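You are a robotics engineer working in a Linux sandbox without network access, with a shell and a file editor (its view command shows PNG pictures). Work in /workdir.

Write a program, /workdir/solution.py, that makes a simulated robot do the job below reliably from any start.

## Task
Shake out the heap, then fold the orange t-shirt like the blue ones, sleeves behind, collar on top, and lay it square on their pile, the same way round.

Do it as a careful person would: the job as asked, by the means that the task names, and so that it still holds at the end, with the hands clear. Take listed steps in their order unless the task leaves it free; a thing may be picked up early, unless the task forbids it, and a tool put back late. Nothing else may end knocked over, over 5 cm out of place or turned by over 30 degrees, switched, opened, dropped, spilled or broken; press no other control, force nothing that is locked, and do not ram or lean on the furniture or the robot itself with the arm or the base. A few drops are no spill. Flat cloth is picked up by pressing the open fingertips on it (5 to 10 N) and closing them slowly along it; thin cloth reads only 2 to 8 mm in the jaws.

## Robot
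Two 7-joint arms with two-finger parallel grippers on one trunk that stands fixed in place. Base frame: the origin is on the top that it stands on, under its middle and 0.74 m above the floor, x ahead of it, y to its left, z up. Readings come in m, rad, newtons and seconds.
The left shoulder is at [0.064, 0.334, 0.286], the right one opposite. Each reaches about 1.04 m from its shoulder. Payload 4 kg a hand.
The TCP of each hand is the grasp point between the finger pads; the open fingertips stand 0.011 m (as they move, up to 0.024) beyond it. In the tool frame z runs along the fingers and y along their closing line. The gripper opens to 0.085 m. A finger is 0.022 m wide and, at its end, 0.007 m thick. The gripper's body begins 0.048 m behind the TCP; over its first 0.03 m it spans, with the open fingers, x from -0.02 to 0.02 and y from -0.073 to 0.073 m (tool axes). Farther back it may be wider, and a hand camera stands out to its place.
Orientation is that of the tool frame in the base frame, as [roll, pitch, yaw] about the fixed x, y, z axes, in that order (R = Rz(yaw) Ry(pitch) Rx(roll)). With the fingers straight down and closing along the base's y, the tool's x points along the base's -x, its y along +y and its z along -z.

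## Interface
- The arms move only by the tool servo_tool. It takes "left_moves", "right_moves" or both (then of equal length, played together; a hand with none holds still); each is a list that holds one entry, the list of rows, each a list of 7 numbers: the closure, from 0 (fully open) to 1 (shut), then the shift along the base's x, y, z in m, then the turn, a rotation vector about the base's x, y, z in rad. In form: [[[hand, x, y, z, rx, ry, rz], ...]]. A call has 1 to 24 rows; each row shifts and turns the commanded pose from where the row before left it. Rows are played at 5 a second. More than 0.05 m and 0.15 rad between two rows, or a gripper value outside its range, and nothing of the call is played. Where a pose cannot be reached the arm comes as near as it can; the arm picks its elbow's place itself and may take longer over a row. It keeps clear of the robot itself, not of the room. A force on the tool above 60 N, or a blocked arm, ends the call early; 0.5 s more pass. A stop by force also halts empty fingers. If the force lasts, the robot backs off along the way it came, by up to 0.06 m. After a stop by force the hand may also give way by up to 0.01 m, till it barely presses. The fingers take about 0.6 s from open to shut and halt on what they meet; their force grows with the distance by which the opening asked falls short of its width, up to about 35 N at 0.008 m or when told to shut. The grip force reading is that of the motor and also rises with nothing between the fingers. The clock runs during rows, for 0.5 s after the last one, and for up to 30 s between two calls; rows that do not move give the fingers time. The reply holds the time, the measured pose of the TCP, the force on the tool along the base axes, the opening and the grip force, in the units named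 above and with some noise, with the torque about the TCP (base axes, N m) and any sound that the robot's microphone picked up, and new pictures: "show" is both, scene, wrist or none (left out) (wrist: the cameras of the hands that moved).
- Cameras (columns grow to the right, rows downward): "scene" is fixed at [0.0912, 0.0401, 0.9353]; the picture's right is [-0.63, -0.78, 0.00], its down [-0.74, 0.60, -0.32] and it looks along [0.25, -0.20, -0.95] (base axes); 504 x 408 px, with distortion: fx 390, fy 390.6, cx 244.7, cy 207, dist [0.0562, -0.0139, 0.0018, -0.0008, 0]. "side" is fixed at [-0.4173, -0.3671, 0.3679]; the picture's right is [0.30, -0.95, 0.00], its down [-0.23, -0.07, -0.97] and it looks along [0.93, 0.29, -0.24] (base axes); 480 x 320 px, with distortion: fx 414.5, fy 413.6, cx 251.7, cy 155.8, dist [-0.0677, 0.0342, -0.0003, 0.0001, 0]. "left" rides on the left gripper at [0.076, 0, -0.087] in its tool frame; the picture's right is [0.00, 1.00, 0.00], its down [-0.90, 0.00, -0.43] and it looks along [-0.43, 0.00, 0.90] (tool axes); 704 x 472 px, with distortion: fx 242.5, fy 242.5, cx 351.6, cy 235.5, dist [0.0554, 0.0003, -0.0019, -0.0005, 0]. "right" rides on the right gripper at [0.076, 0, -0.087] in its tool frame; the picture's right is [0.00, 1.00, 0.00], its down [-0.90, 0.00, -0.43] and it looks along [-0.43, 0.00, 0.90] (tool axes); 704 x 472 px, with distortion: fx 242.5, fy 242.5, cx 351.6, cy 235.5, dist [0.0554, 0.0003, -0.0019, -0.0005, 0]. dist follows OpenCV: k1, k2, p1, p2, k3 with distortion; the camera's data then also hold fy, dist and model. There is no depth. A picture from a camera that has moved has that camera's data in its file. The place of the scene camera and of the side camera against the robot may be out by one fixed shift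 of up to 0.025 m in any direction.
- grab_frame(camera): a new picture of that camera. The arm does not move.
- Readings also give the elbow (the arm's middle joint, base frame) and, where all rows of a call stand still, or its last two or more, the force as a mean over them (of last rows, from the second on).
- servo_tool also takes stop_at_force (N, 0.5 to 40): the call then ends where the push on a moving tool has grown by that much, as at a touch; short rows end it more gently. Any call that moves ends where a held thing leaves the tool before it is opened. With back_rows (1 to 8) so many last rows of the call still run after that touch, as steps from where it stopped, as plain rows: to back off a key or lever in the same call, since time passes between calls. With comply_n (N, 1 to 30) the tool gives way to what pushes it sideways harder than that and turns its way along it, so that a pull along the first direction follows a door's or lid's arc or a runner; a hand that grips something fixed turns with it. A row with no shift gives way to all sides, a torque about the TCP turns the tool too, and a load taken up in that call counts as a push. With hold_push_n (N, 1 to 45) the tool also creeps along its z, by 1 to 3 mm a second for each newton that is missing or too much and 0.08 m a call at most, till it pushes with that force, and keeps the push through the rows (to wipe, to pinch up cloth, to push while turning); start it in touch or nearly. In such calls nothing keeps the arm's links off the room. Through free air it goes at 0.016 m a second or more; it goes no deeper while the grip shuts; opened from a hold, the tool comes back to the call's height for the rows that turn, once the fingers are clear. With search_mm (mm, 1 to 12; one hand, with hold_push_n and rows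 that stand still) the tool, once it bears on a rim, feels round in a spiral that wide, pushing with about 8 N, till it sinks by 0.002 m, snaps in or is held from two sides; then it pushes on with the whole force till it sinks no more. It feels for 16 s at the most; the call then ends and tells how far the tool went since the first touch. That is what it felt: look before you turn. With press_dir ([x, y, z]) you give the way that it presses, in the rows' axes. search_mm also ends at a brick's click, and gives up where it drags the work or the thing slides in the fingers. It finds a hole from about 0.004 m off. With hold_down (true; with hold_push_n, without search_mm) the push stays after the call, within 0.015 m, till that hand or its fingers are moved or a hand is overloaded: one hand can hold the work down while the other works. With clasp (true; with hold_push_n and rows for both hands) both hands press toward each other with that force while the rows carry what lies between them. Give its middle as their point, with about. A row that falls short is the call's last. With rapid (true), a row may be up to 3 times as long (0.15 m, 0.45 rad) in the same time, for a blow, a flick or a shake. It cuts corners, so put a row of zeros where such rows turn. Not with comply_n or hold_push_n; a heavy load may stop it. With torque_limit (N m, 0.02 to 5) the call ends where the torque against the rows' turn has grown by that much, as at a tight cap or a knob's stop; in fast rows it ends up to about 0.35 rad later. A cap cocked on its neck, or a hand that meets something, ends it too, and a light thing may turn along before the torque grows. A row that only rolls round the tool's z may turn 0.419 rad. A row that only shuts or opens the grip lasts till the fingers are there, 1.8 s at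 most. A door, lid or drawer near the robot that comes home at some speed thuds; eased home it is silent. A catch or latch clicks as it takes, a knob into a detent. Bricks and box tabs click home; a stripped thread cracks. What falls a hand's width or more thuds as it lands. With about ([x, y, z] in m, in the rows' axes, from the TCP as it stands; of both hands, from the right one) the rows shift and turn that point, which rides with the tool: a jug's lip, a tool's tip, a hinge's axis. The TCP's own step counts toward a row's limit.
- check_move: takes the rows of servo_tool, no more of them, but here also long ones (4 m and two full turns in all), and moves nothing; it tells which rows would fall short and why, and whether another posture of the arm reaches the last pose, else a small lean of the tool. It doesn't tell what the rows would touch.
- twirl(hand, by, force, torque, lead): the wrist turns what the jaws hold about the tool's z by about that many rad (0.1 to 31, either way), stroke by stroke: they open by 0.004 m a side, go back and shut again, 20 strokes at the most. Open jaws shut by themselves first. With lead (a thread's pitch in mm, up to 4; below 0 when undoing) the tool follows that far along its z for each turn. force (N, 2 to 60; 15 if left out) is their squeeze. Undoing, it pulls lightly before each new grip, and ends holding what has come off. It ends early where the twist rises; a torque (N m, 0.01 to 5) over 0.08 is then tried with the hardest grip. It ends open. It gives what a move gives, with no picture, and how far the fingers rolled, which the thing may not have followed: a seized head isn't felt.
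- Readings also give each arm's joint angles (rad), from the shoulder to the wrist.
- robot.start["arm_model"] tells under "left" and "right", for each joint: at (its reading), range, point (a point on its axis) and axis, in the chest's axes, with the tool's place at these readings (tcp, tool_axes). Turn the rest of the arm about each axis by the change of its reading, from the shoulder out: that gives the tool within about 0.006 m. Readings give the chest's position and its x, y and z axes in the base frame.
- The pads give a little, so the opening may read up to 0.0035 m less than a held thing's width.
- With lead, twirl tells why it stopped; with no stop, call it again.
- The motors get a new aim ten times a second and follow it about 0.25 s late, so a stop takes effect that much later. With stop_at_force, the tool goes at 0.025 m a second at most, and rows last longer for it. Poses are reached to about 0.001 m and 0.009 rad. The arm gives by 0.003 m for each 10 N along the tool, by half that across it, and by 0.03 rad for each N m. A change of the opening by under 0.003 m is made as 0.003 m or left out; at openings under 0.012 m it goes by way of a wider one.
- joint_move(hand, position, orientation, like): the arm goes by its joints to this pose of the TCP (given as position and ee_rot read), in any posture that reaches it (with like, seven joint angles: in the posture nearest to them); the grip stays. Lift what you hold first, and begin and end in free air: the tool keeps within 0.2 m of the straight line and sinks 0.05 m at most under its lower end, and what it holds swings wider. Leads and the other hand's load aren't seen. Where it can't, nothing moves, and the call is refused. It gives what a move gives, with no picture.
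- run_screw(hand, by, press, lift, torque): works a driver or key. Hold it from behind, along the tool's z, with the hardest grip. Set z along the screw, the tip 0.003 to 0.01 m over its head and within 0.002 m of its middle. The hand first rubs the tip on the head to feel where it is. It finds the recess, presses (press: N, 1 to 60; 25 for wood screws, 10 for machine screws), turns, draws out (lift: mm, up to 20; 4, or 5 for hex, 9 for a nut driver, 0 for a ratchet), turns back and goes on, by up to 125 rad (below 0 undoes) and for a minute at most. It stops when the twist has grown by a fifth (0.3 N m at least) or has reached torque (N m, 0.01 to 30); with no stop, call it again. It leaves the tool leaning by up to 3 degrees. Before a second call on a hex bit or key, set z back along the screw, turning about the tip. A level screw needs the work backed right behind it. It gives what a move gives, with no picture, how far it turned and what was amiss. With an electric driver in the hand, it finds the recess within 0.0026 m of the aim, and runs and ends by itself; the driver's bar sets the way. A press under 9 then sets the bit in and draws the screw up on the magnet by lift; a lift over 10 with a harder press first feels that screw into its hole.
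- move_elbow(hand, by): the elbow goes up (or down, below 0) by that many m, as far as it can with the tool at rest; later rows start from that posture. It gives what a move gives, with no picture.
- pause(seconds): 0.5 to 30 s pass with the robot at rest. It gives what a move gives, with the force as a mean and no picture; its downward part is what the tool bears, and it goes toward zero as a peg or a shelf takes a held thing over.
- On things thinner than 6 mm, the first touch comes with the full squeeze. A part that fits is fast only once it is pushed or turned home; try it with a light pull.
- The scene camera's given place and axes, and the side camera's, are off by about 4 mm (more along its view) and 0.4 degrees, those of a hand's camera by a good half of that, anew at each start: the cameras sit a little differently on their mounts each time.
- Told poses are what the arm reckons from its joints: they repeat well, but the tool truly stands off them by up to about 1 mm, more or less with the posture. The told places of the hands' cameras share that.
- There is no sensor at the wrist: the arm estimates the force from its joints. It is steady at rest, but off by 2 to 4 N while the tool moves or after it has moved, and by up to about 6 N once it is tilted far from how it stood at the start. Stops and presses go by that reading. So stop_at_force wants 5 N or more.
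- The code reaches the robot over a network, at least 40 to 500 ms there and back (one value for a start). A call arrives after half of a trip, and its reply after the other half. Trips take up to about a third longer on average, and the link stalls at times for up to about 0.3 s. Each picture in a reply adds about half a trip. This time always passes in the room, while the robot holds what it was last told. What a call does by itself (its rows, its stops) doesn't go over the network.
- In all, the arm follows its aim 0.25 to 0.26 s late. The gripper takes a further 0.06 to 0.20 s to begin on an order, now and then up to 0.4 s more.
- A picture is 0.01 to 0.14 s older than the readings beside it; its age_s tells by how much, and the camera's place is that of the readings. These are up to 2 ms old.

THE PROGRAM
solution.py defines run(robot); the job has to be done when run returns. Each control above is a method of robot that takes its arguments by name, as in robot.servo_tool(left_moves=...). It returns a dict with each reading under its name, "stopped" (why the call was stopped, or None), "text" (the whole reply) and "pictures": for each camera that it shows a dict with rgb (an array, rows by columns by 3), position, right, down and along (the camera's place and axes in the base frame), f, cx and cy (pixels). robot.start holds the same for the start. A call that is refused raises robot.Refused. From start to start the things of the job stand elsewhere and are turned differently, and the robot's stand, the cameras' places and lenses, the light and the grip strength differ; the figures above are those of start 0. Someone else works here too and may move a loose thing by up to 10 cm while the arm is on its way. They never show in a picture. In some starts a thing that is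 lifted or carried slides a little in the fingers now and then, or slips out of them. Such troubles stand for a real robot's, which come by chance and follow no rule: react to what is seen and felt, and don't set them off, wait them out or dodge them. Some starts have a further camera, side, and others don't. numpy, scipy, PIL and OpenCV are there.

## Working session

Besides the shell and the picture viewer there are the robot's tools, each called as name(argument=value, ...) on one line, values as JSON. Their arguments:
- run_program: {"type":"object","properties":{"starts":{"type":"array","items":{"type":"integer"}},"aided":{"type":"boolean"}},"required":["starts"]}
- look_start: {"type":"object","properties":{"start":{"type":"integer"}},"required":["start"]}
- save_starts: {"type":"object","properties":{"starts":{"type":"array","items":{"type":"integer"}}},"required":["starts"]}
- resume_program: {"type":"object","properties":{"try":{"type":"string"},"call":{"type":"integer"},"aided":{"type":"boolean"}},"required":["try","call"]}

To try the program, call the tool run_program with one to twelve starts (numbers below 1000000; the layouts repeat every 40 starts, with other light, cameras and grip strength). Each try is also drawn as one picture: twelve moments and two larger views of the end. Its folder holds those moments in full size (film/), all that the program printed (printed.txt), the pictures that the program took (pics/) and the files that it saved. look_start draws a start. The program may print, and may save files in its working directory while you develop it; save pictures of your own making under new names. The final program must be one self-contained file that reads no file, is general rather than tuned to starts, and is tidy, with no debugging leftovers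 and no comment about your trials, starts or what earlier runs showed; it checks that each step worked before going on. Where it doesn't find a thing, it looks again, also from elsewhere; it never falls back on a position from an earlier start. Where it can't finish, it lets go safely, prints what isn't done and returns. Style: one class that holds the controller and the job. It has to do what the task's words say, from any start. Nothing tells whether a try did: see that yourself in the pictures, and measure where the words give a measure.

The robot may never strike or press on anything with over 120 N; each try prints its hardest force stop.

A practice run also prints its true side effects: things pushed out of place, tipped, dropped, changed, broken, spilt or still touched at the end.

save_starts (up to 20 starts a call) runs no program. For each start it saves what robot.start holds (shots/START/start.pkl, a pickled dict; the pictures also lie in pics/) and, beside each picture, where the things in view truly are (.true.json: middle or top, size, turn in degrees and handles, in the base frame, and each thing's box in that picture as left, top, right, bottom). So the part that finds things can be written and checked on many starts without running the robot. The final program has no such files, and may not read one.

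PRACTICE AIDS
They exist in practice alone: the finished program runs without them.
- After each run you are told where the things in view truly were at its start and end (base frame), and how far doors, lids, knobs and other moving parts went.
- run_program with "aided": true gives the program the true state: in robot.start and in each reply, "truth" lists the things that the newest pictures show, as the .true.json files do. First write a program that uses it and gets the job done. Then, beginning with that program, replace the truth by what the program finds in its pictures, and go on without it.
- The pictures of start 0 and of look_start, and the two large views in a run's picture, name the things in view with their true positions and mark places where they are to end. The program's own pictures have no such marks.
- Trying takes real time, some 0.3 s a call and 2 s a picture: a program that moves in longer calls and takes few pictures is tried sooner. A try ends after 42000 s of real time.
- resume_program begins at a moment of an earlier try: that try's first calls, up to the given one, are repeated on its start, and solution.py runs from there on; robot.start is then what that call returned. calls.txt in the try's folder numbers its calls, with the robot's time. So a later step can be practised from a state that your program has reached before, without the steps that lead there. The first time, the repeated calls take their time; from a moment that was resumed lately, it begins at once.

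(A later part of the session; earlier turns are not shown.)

View /workdir/v/a.png

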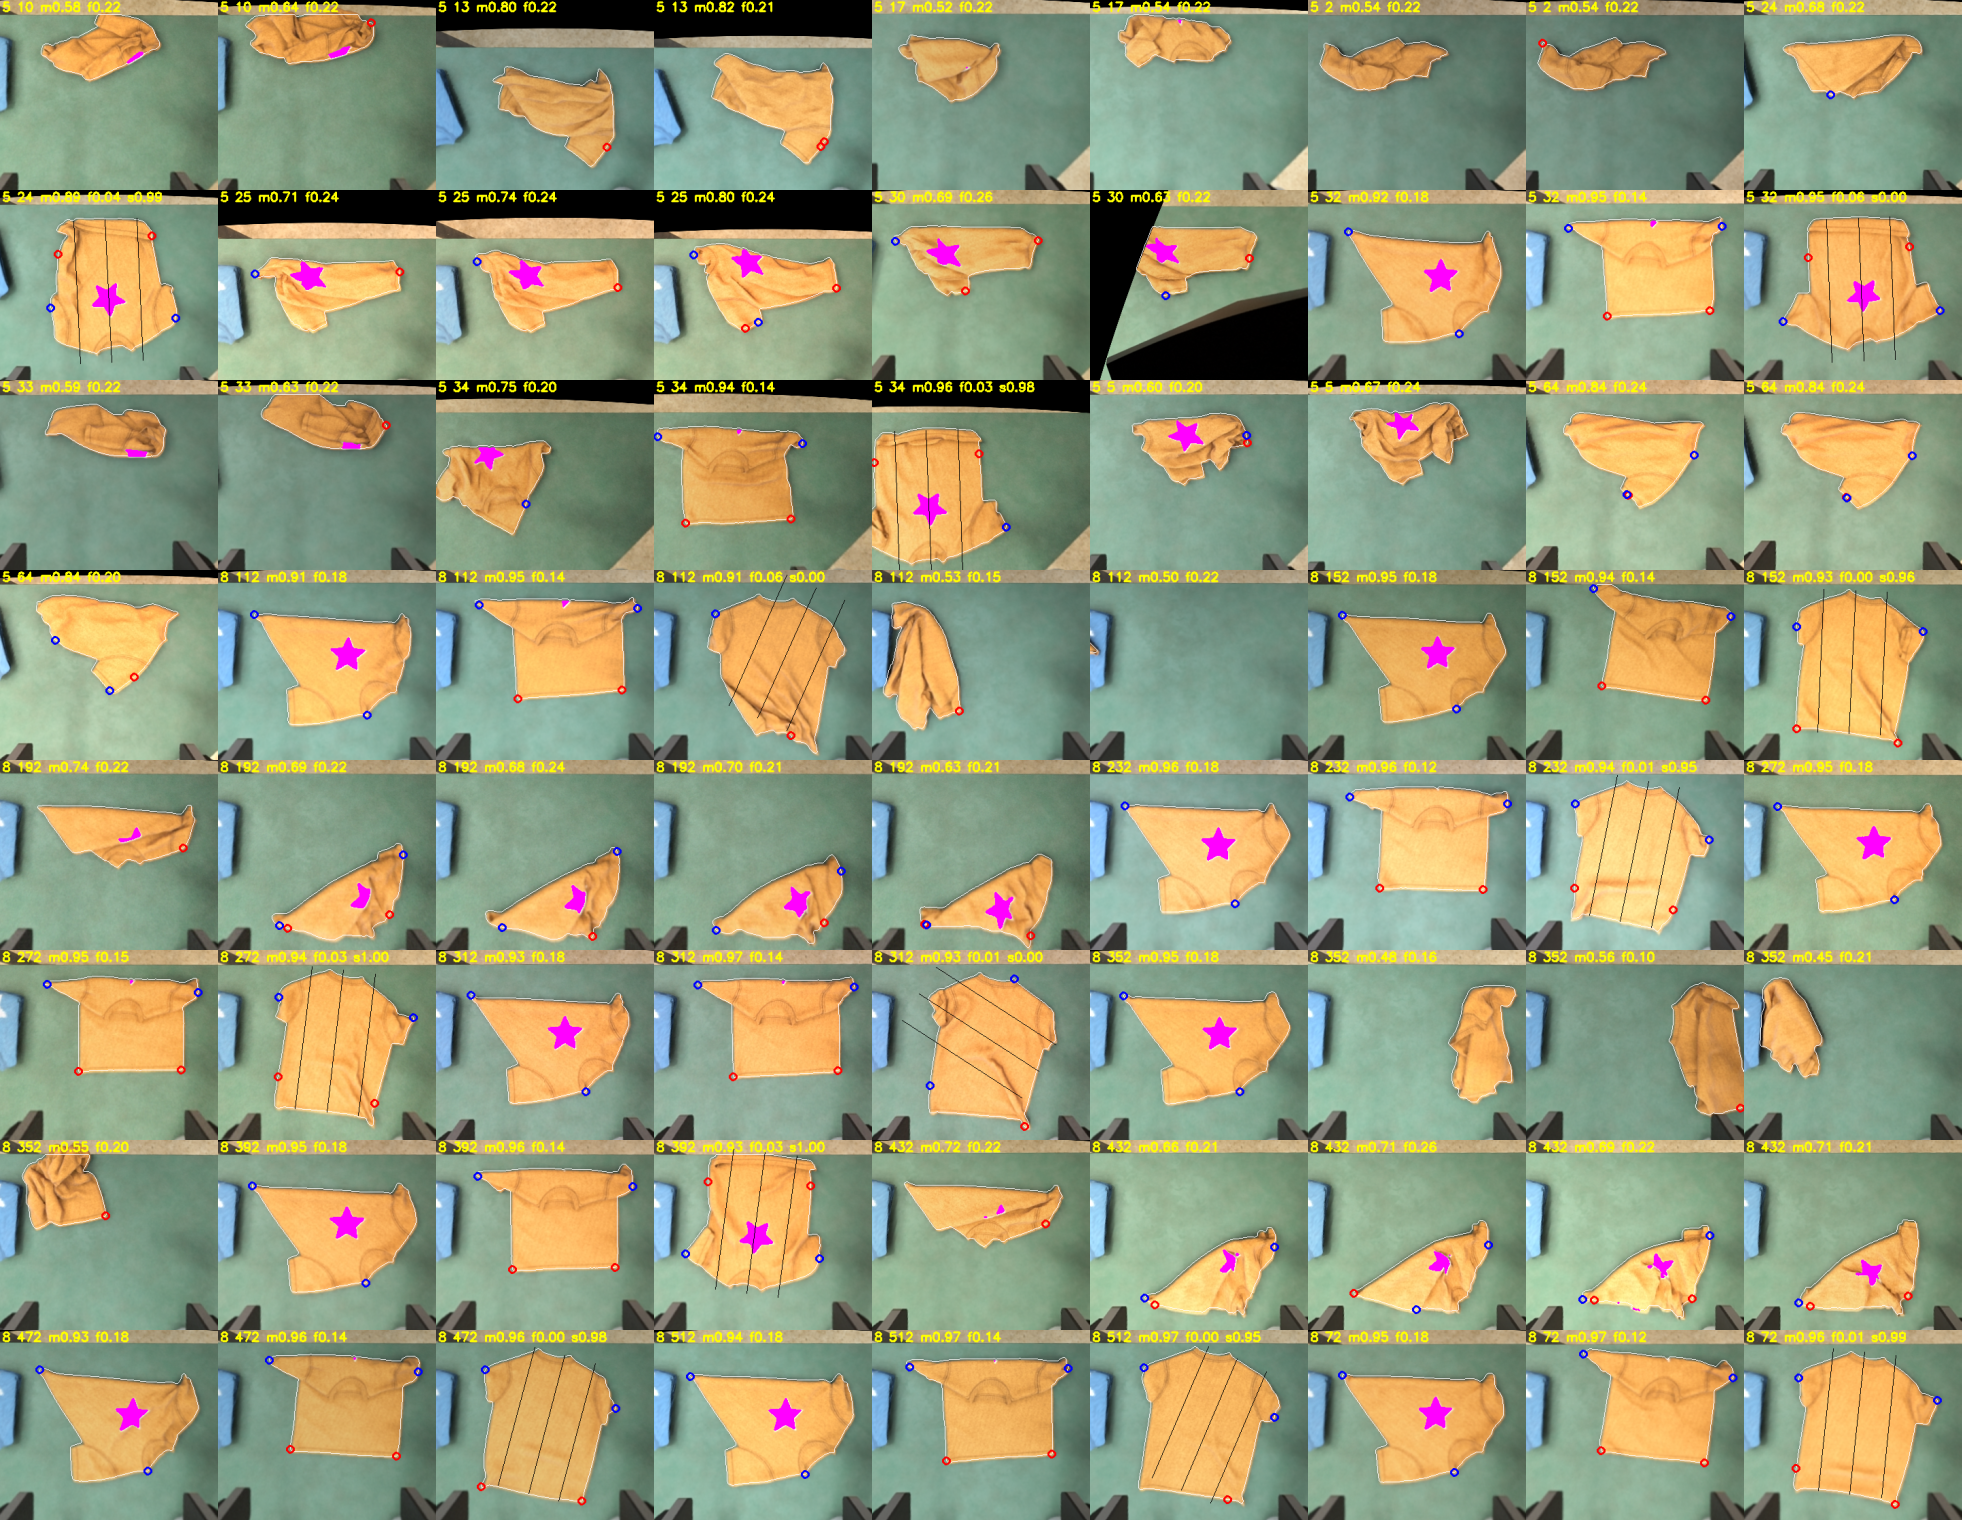

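```bash
cd /workdir; ls -la dev dev/p; cat dev/p/1_head.py
```

```text
dev:
total 240
drwxr-xr-x 3 agent agent  4096 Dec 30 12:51 .
drwxr-xr-x 8 agent agent  4096 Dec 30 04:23 ..
-rw-r--r-- 1 agent agent  6324 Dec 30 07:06 base.py
-rw-r--r-- 1 agent agent  3000 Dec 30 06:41 base2.py
-rw-r--r-- 1 agent agent   293 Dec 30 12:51 build.py
-rw-r--r-- 1 agent agent 12106 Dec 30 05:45 cloth.py
-rw-r--r-- 1 agent agent 33868 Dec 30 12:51 core.py
-rw-r--r-- 1 agent agent   698 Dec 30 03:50 e1.py
-rw-r--r-- 1 agent agent  1510 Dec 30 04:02 e2.py
-rw-r--r-- 1 agent agent  5340 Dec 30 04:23 e3.py
-rw-r--r-- 1 agent agent 18712 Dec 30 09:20 e4.py
-rw-r--r-- 1 agent agent  1084 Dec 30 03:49 geo.py
-rw-r--r-- 1 agent agent 13280 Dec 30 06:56 heap6.npy
-rw-r--r-- 1 agent agent  9409 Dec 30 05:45 jit.py
-rw-r--r-- 1 agent agent  2371 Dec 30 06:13 kin.py
-rw-r--r-- 1 agent agent 14784 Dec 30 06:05 lay.pkl
-rw-r--r-- 1 agent agent 16806 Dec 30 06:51 mock.py
-rw-r--r-- 1 agent agent  1455 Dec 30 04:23 mock0.py
-rw-r--r-- 1 agent agent   734 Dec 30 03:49 mont.py
drwxr-xr-x 2 agent agent  4096 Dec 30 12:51 p
-rw-r--r-- 1 agent agent   893 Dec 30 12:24 sheet.py
-rw-r--r-- 1 agent agent   352 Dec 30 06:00 t1.py
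-rw-r--r-- 1 agent agent   881 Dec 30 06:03 t2.py
-rw-r--r-- 1 agent agent  1875 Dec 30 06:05 t3.py
-rw-r--r-- 1 agent agent  1151 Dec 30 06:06 t4.py
-rw-r--r-- 1 agent agent  1252 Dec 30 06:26 t5.py
-rw-r--r-- 1 agent agent  2070 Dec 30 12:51 v1.py
-rw-r--r-- 1 agent agent  1402 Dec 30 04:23 vis.py
-rw-r--r-- 1 agent agent  1714 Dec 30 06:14 x1.py
-rw-r--r-- 1 agent agent  3081 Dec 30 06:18 x2.py
-rw-r--r-- 1 agent agent  1054 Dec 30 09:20 x3.py
-rw-r--r-- 1 agent agent   898 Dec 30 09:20 x4.py

dev/p:
total 44
drwxr-xr-x 2 agent agent  4096 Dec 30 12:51 .
drwxr-xr-x 3 agent agent  4096 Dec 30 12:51 ..
-rw-r--r-- 1 agent agent  6464 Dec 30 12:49 1_head.py
-rw-r--r-- 1 agent agent 11689 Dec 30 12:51 2_motion.py
-rw-r--r-- 1 agent agent 15715 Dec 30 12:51 3_vision.py
"""Shake out a heaped t-shirt, fold it like the ones on the pile and lay it on them.

The heap is drawn out by its ends, then laid down by the sleeves and by the hem till
it lies flat and face down. Its sides are folded in and its hem is folded up to the
shoulders. Taken by the fold, it is turned over as it is laid on the pile.
"""
import itertools
from collections import namedtuple

import cv2
import numpy as np
from numpy.linalg import norm
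from scipy import ndimage
from scipy.spatial.distance import cdist
from scipy.spatial.transform import Rotation

# The arms. Lengths are in m and angles in rad, in the base frame.
HANDS = ("left", "right")
OTHER = {"left": "right", "right": "left"}
SIDE = {"left": 1, "right": -1}
SHOULDER = {hand: np.array([0.06, 0.33 * SIDE[hand], 0.2857]) for hand in HANDS}
UPPER_ARM, FOREARM, HAND = 0.4208, 0.3143, 0.3095
OPEN = 0.085
HELD = 0.0012
YAW_RANGE = 2.65

# A pose is the TCP's place, the heading of the hand camera's side, the tilt of the
# wrist from the vertical as a vector along the table, and the opening of the jaws.
XY, XYZ, Z, YAW, LEAN, GAP = slice(0, 2), slice(0, 3), 2, 3, slice(4, 6), 6
LEANS = np.array([lean for lean in itertools.product(np.arange(-7, 8) * 0.13, repeat=2)
                  if norm(lean) < 0.95])

# Balls that cover a hand: towards its camera, across the jaws, towards the wrist, radius.
HAND_BALLS = np.array([
    (0, 0, 0, 0.018), (0, 0.03, 0.05, 0.026), (0, -0.03, 0.05, 0.026), (0, 0, 0.09, 0.042),
    (0, 0, 0.14, 0.042), (0, 0, 0.2, 0.04), (0, 0, 0.255, 0.043), (0, 0, 0.31, 0.058),
    (0.078, 0, 0.095, 0.025), (0.055, 0.022, 0.165, 0.028), (0.055, -0.022, 0.165, 0.028)])
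ARM_RADII = np.r_[HAND_BALLS[:, 3], 0.046, 0.05, 0.056, 0.08, 0.058, 0.054, 0.05, 0.05]
IN_HAND, IN_UPPER_ARM = slice(0, len(HAND_BALLS)), slice(-3, None)

# Balls that cover the camera post and the foot of each arm: x, y, z, radius.
POST = np.array([(0, 0, 0.02, 0.046)]
                + [(x, 0, 0.09, 0.025) for x in np.arange(-0.09, 0.07, 0.0375)]
                + [(-0.28 * (z - 0.1), 0, z, 0.024) for z in np.arange(0.14, 0.85, 0.05)])
FEET = np.array([(*SHOULDER[hand][XY], z, radius) for hand in HANDS
                 for z, radius in ((0.04, 0.05), (0.11, 0.05), (0.18, 0.05), (0.2857, 0.065))])
STAND = np.r_[POST, FEET]
UPRIGHTS = np.array([(0, 0), SHOULDER["left"][XY], SHOULDER["right"][XY]])

# The shirt lying flat, x across it and y from the hem to the collar.
HALF_WIDTH, LENGTH, STAR = 0.157, 0.42, (0.0, 0.265)
HALF_OUTLINE = [(HALF_WIDTH, 0), (HALF_WIDTH, 0.255), (0.19, 0.248), (0.225, 0.335),
                (0.125, 0.385), (0.048, LENGTH), (0.02, 0.405)]
OUTLINE = np.array(HALF_OUTLINE + [(-x, y) for x, y in HALF_OUTLINE[::-1]])
CORNERS = np.array([(-HALF_WIDTH, 0), (HALF_WIDTH, 0)])
CUFFS = np.array([(-0.215, 0.315), (0.215, 0.315)])
FOLD_LINE = 0.093
PILE_HEIGHT = 0.042

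# Pictures are redrawn as seen from above, on this grid.
CELL = 0.002
GRID = np.stack(np.meshgrid(np.arange(-0.2, 0.8, CELL), np.arange(-0.7, 0.7, CELL),
                            indexing="ij"), -1)

# A place to pinch. The jaws are to close along the heading `across`, give or take
# `play`. With `sweep` the finger on that side moves and the other one stays at `point`.
Spot = namedtuple("Spot", "point across play gap sweep")
View = namedtuple("View", "rgb seen table orange blue white")
Cloth = namedtuple("Cloth", "mask points outline star view")
Pile = namedtuple("Pile", "centre collar size")
Shape = namedtuple("Shape", "match flap collar corners cuffs")
Lay = namedtuple("Lay", "end drag")


class Setback(Exception):
    """A step did not have the effect that the next one needs."""


def wrap(angle):
    return (angle + np.pi) % (2 * np.pi) - np.pi


def unit(vector):
    return vector / np.maximum(norm(vector, axis=-1, keepdims=True), 1e-9)


def heading(vector):
    return np.arctan2(vector[..., 1], vector[..., 0])


def towards(angle):
    return np.stack([np.cos(angle), np.sin(angle)], -1)


def left_of(vector):
    return np.stack([-vector[..., 1], vector[..., 0]], -1)


def place(origin, ahead, points):
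    """Base coordinates of points given as (to the right, ahead) from an origin."""
    points = np.asarray(points, float)
    return origin + points[..., 1:] * ahead - points[..., :1] * left_of(ahead)


def local(origin, ahead, points):
    """The inverse of place."""
    offset = points - origin
    return np.stack([-(offset * left_of(ahead)).sum(-1), (offset * ahead).sum(-1)], -1)


def excess(amount, scale):
    """A penalty for the part of an amount that lies above zero."""
    return (np.maximum(amount, 0) / scale) ** 2


def lookup(image, points):
    """The values of an image on the grid at places on the table."""
    index = np.rint((points - GRID[0, 0]) / CELL).astype(int)
    index = np.clip(index, 0, np.array(GRID.shape[:2]) - 1)
    return image[index[..., 0], index[..., 1]]


def disc(radius):
    return cv2.getStructuringElement(cv2.MORPH_ELLIPSE, (2 * round(radius / CELL) + 1,) * 2)


def grown(mask, radius):
    return cv2.dilate(mask.astype(np.uint8), disc(radius)) > 0


def despeckled(mask, radius):
    return cv2.morphologyEx(mask.astype(np.uint8), cv2.MORPH_OPEN, disc(radius)) > 0


def largest(mask):
    labels, count = ndimage.label(mask)
    return labels == 1 + np.argmax(np.bincount(labels.ravel())[1:]) if count else mask


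def hull(mask):
    filled = np.zeros(mask.shape, np.uint8)
    if mask.any():
        cv2.fillConvexPoly(filled, cv2.convexHull(cv2.findNonZero(mask.astype(np.uint8))), 1)
    return filled > 0


def area(mask):
    return np.count_nonzero(mask) * CELL ** 2


def pose(xy, z, yaw=0.0, lean=(0, 0), gap=OPEN):
    return np.r_[xy, z, yaw, lean, gap]


def moved(start, xy=None, z=None, yaw=None, lean=None, gap=None):
    """A copy of a pose, or of many, with some parts replaced."""
    result = np.array(start, float)
    for part, value in ((XY, xy), (Z, z), (YAW, yaw), (LEAN, lean), (GAP, gap)):
        if value is not None:
            result[..., part] = value
    return result


def rotation(poses):
    yaw, lean = poses[..., YAW, None], poses[..., LEAN]
    tilt = Rotation.from_rotvec(np.concatenate([left_of(lean), 0 * yaw], -1))
    return tilt * Rotation.from_rotvec(yaw * [0, 0, 1]) * Rotation.from_rotvec([np.pi, 0, 0])


def fingertip(gap):
    """How far the fingertips stand beyond the TCP at an opening."""
    return np.sqrt(0.057 ** 2 - (gap / 2 - 0.006) ** 2) - 0.0327
```

```bash
cd /workdir; cat dev/p/2_motion.py
```

```text
class ShirtFolder:
    """Drives both arms through the job."""

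    def __init__(self, robot):
        self.robot = robot
        self.reading = robot.start
        self.at = {hand: self.measured(hand) for hand in HANDS}
        self.random = np.random.default_rng(0)
        self.tint = {}
        self.edge_distance = None
        self.pile = None
        self.places = {}
        self.centre = None
        self.shapes = self.folded_shapes()
        self.ease = {hand: self.ease_map(hand) for hand in HANDS}

    # The model of the arms

    @staticmethod
    def limbs(hand, poses):
        """The centres of the balls that cover an arm with its elbow up."""
        lean, yaw = poses[..., LEAN], poses[..., YAW]
        tilt = norm(lean, axis=-1, keepdims=True)
        up = np.concatenate([lean * np.sinc(tilt / np.pi), np.cos(tilt)], -1)
        out = np.stack([np.cos(yaw), np.sin(yaw), 0 * yaw], -1)
        out -= (out * up).sum(-1, keepdims=True) / (1 + up[..., 2:]) * (up + [0, 0, 1])
        axes = np.stack([out, np.cross(up, out), up], -2)
        wrist = poses[..., XYZ] + HAND * up
        reach = norm(wrist - SHOULDER[hand], axis=-1, keepdims=True)
        ray = (wrist - SHOULDER[hand]) / reach
        along = np.minimum((UPPER_ARM ** 2 - FOREARM ** 2 + reach ** 2) / (2 * reach), UPPER_ARM)
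        elbow = (SHOULDER[hand] + ray * along
                 + unit([0, 0, 1] - ray * ray[..., 2:]) * np.sqrt(UPPER_ARM ** 2 - along ** 2))
        arm = ([wrist + (elbow - wrist) * share for share in (0.25, 0.5, 0.75, 1)]
               + [elbow + (SHOULDER[hand] - elbow) * share for share in (0.2, 0.4, 0.6, 0.8)])
        return np.concatenate([poses[..., None, XYZ] + HAND_BALLS[:, :3] @ axes,
                               np.stack(arm, -2)], -2)

    def strain(self, hand, poses):
        """How near each pose brings an arm to its limits or to the robot's stand."""
        balls = self.limbs(hand, poses)
        tip, wrist, elbow = balls[:, 0], balls[:, 7], balls[:, -5]
        reach = norm(wrist - SHOULDER[hand], axis=1)
        bend = np.arccos(np.clip((unit(wrist - elbow) * unit(tip - wrist)).sum(1), -1, 1))
        twist = poses[:, YAW] - heading(wrist - SHOULDER[hand])
        gaps = (cdist(balls.reshape(-1, 3), STAND[:, :3]).reshape(len(poses), -1, len(STAND))
                - ARM_RADII[:, None] - STAND[:, 3])
        own = (norm(balls[:, :4, None] - balls[:, None, IN_UPPER_ARM], axis=-1)
               - ARM_RADII[:4, None] - ARM_RADII[IN_UPPER_ARM])
        gap = np.min([gaps[:, IN_HAND].min((1, 2)), gaps[:, :, :len(POST)].min((1, 2)),
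                      own.min((1, 2)), (balls[:, 3:, 2] - ARM_RADII[3:]).min(1)], 0)
        return (excess(0.265 - reach, 0.006) + excess(reach - 0.7, 0.008)
                + excess(bend - 1.9, 0.04) + excess(abs(twist) - YAW_RANGE, 0.1)
                + excess(0.028 - gap, 0.007))

    def crowding(self, left, right):
        """How near the arms come to each other, for each pair of their poses."""
        distances = cdist(self.limbs("left", left).reshape(-1, 3),
                          self.limbs("right", right).reshape(-1, 3))
        gaps = (distances.reshape(len(left), len(ARM_RADII), len(right), -1)
                - ARM_RADII[:, None, None] - ARM_RADII)
        return excess(0.035 - gaps.min((1, 3)), 0.008)

    def ease_map(self, hand):
        """The least strain of a hand over the table, coarsely, at three heights."""
        places = GRID[::10, ::10].reshape(-1, 2)
        outward = unit(places - SHOULDER[hand][XY])
        poses = np.zeros((len(places), 7))
        maps = []
        for z in (0.03, 0.22, 0.42):
            costs = [3 * tilt ** 2 + self.strain(hand, moved(
                poses, places, z, heading(outward) + turn, outward * tilt))
                for tilt in np.arange(-0.8, 0.7, 0.16) for turn in (-1.5, 1.5)]
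            coarse = np.minimum(np.min(costs, 0), 30).reshape(GRID[::10, ::10].shape[:2])
            maps.append(ndimage.map_coordinates(
                coarse, np.indices(GRID.shape[:2]) / 10, order=1, mode="nearest"))
        return maps

    # Moving

    def measured(self, hand):
        place_now = np.array(self.reading[hand + "_position"], float)
        turn = Rotation.from_euler("xyz", self.reading[hand + "_ee_rot"])
        up = -turn.apply([0, 0, 1])
        lean = unit(up[XY]) * np.arccos(np.clip(up[Z], -1, 1))
        yaw = heading((Rotation.from_rotvec(np.r_[-left_of(lean), 0]) * turn).apply([1, 0, 0]))
        arm = heading(place_now + HAND * up - SHOULDER[hand])
        gap = 0.0 if self.reading[hand + "_grip_width"] < 0.012 else OPEN
        return pose(place_now[XY], place_now[Z], arm + wrap(yaw - arm), lean, gap)

    def holds(self, hand):
        return self.at[hand][GAP] == 0 and self.reading[hand + "_grip_width"] > HELD

    def route(self, ways, start=None, fixed_end=False):
        """Lean the hands along their ways so that the arms reach and keep clear.

        The leans given in the ways are wishes. Returns the cost and the new ways.
        """
        start = start or self.at
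        count = len(next(iter(ways.values())))
        options, costs = {}, {}
        for hand in HANDS:
            options[hand], costs[hand] = [start[hand][None]], [np.zeros(1)]
            for index in range(count):
                wish = ways[hand][index] if hand in ways else start[hand]
                if hand not in ways or (fixed_end and index == count - 1):
                    poses = wish[None]
                else:
                    poses = moved(np.tile(wish, (len(LEANS), 1)), lean=LEANS + wish[LEAN])
                cost = self.strain(hand, poses) + 3 * ((poses - wish) ** 2).sum(1)
                best = np.argsort(cost)[:14]
                options[hand].append(poses[best])
                costs[hand].append(cost[best])
        total, links = np.zeros(1), []
        for index in range(1, count + 1):
            left, right = (8 * cdist(options[hand][index][:, LEAN],
                                     options[hand][index - 1][:, LEAN]) ** 2 for hand in HANDS)
            steps = left[:, None, :, None] + right[None, :, None, :]
            steps = steps.reshape(-1, len(total)) + total
            here = (self.crowding(options["left"][index], options["right"][index])
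                    + costs["left"][index][:, None] + costs["right"][index])
            links.append(steps.argmin(1))
            total = steps.min(1) + here.ravel()
        state, chosen = total.argmin(), {hand: [] for hand in HANDS}
        for index in range(count, 0, -1):
            for hand, pick in zip(HANDS, divmod(state, len(options["right"][index]))):
                chosen[hand].insert(0, options[hand][index][pick])
            state = links[index - 1][state]
        return total.min() / np.sqrt(count), {hand: np.array(chosen[hand]) for hand in ways}

    def play(self, ways, step=0.047, **options):
        """Move hands through lists of poses. Returns why the robot stopped, if it did."""
        turn = min(3 * step, 0.42 if options.get("rapid") else 0.14)
        full = {hand: np.vstack([self.at[hand], way]) for hand, way in ways.items()}
        counts = 0
        for way in full.values():
            change = np.diff(way, axis=0)
            tilt = norm(change[:, LEAN], axis=1)
            swing = np.hypot(abs(change[:, YAW]) + 0.45 * tilt, tilt)
            counts = np.maximum(counts, np.maximum(norm(change[:, XYZ], axis=1) / step, swing / turn))
        times = np.concatenate([[0]] + [index + np.linspace(0, 1, int(count) + 2)[1:]
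                                        for index, count in enumerate(counts)])
        poses = {hand: np.stack([np.interp(times, np.arange(len(way)), column)
                                 for column in way.T], 1) for hand, way in full.items()}
        for first in range(0, len(times) - 1, 24):
            moves = {}
            for hand in ways:
                part = poses[hand][first:first + 25]
                turns = (rotation(part[1:]) * rotation(part[:-1]).inv()).as_rotvec()
                rows = np.c_[np.clip(1 - part[1:, GAP] / OPEN, 0, 1),
                             np.diff(part[:, XYZ], axis=0), turns]
                moves[hand + "_moves"] = [rows.tolist()]
                self.at[hand] = part[-1]
            self.reading = self.robot.servo_tool(**moves, **options)
            for hand in HANDS:
                self.take_stock(hand)
            if self.reading["stopped"]:
                return self.reading["stopped"]
        return None

    def take_stock(self, hand):
        """Adopt the measured pose unless the commanded one is only loaded."""
        now, aim = self.measured(hand), self.at[hand]
        loaded = aim[GAP] == 0 or aim[Z] < 0.075
        if self.reading["stopped"] or not loaded or norm(now[XYZ] - aim[XYZ]) > 0.009:
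            self.at[hand] = moved(now, gap=aim[GAP])

    def move(self, ways, **options):
        """Play ways that have to run to their end and must not lose what is held."""
        holding = [hand for hand in ways if self.holds(hand) and ways[hand][-1][GAP] == 0]
        stopped = self.play(ways, **options)
        if stopped:
            raise Setback(stopped)
        if not all(self.holds(hand) for hand in holding):
            raise Setback("the shirt slipped from the fingers")

    def travel(self, goals, fixed_end=True):
        """Bring empty hands to poses by the least strained of a few arcs."""
        plans = []
        for height, leader in itertools.product((0.17, 0.33), (None, *goals)):
            if leader and len(goals) == 1:
                continue
            ways = {}
            for hand, goal in goals.items():
                start, shoulder = self.at[hand], SHOULDER[hand][XY]
                ends = np.array([start[XY], goal[XY]]) - shoulder
                shares = np.linspace(0, 1, 7)
                if leader:
                    shares = np.clip(np.linspace(0, 1.6, 10) - 0.6 * (hand != leader), 0, 1)
                way = start + shares[:, None] * (goal - start)
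                way[:, XY] = shoulder + (np.interp(shares, (0, 1), norm(ends, axis=1))[:, None]
                                         * towards(np.interp(shares, (0, 1), heading(ends))))
                way[:, Z] = np.maximum(way[:, Z], height)
                way[:, GAP] = goal[GAP]
                ways[hand] = np.vstack([way, goal])
            cost, ways = self.route(ways, fixed_end=fixed_end)
            plans.append((cost + height + 0.5 * bool(leader), ways))
            if cost < 2:
                break
        self.move(min(plans, key=lambda plan: plan[0])[1], step=0.11, rapid=True)

    def square_elbow(self, hand):
        """Undo the drift of an elbow from its upright plane, which the model assumes."""
        if abs(self.reading[hand + "_joint angles"][2]) < 0.3:
            return
        here = self.at[hand]
        balls = self.limbs(hand, here) - SHOULDER[hand]
        arm = heading(balls[7])
        upper, fore, tool = (np.arctan2(link[XY] @ towards(arm), link[Z]) for link in
                             (balls[-5], balls[7] - balls[-5], balls[0] - balls[7]))
        like = [-SIDE[hand] * arm, upper, 0, wrap(fore - upper), 0, wrap(tool - fore),
                SIDE[hand] * (arm - here[YAW])]
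        try:
            self.reading = self.robot.joint_move(
                hand=hand, position=here[XYZ].tolist(), like=[float(q) for q in like],
                orientation=rotation(here).as_euler("xyz").tolist())
        except self.robot.Refused:
            return
        self.at[hand] = moved(self.measured(hand), gap=here[GAP])

    @staticmethod
    def parked(hand):
        return pose((0.36, 0.5 * SIDE[hand]), 0.33)
```

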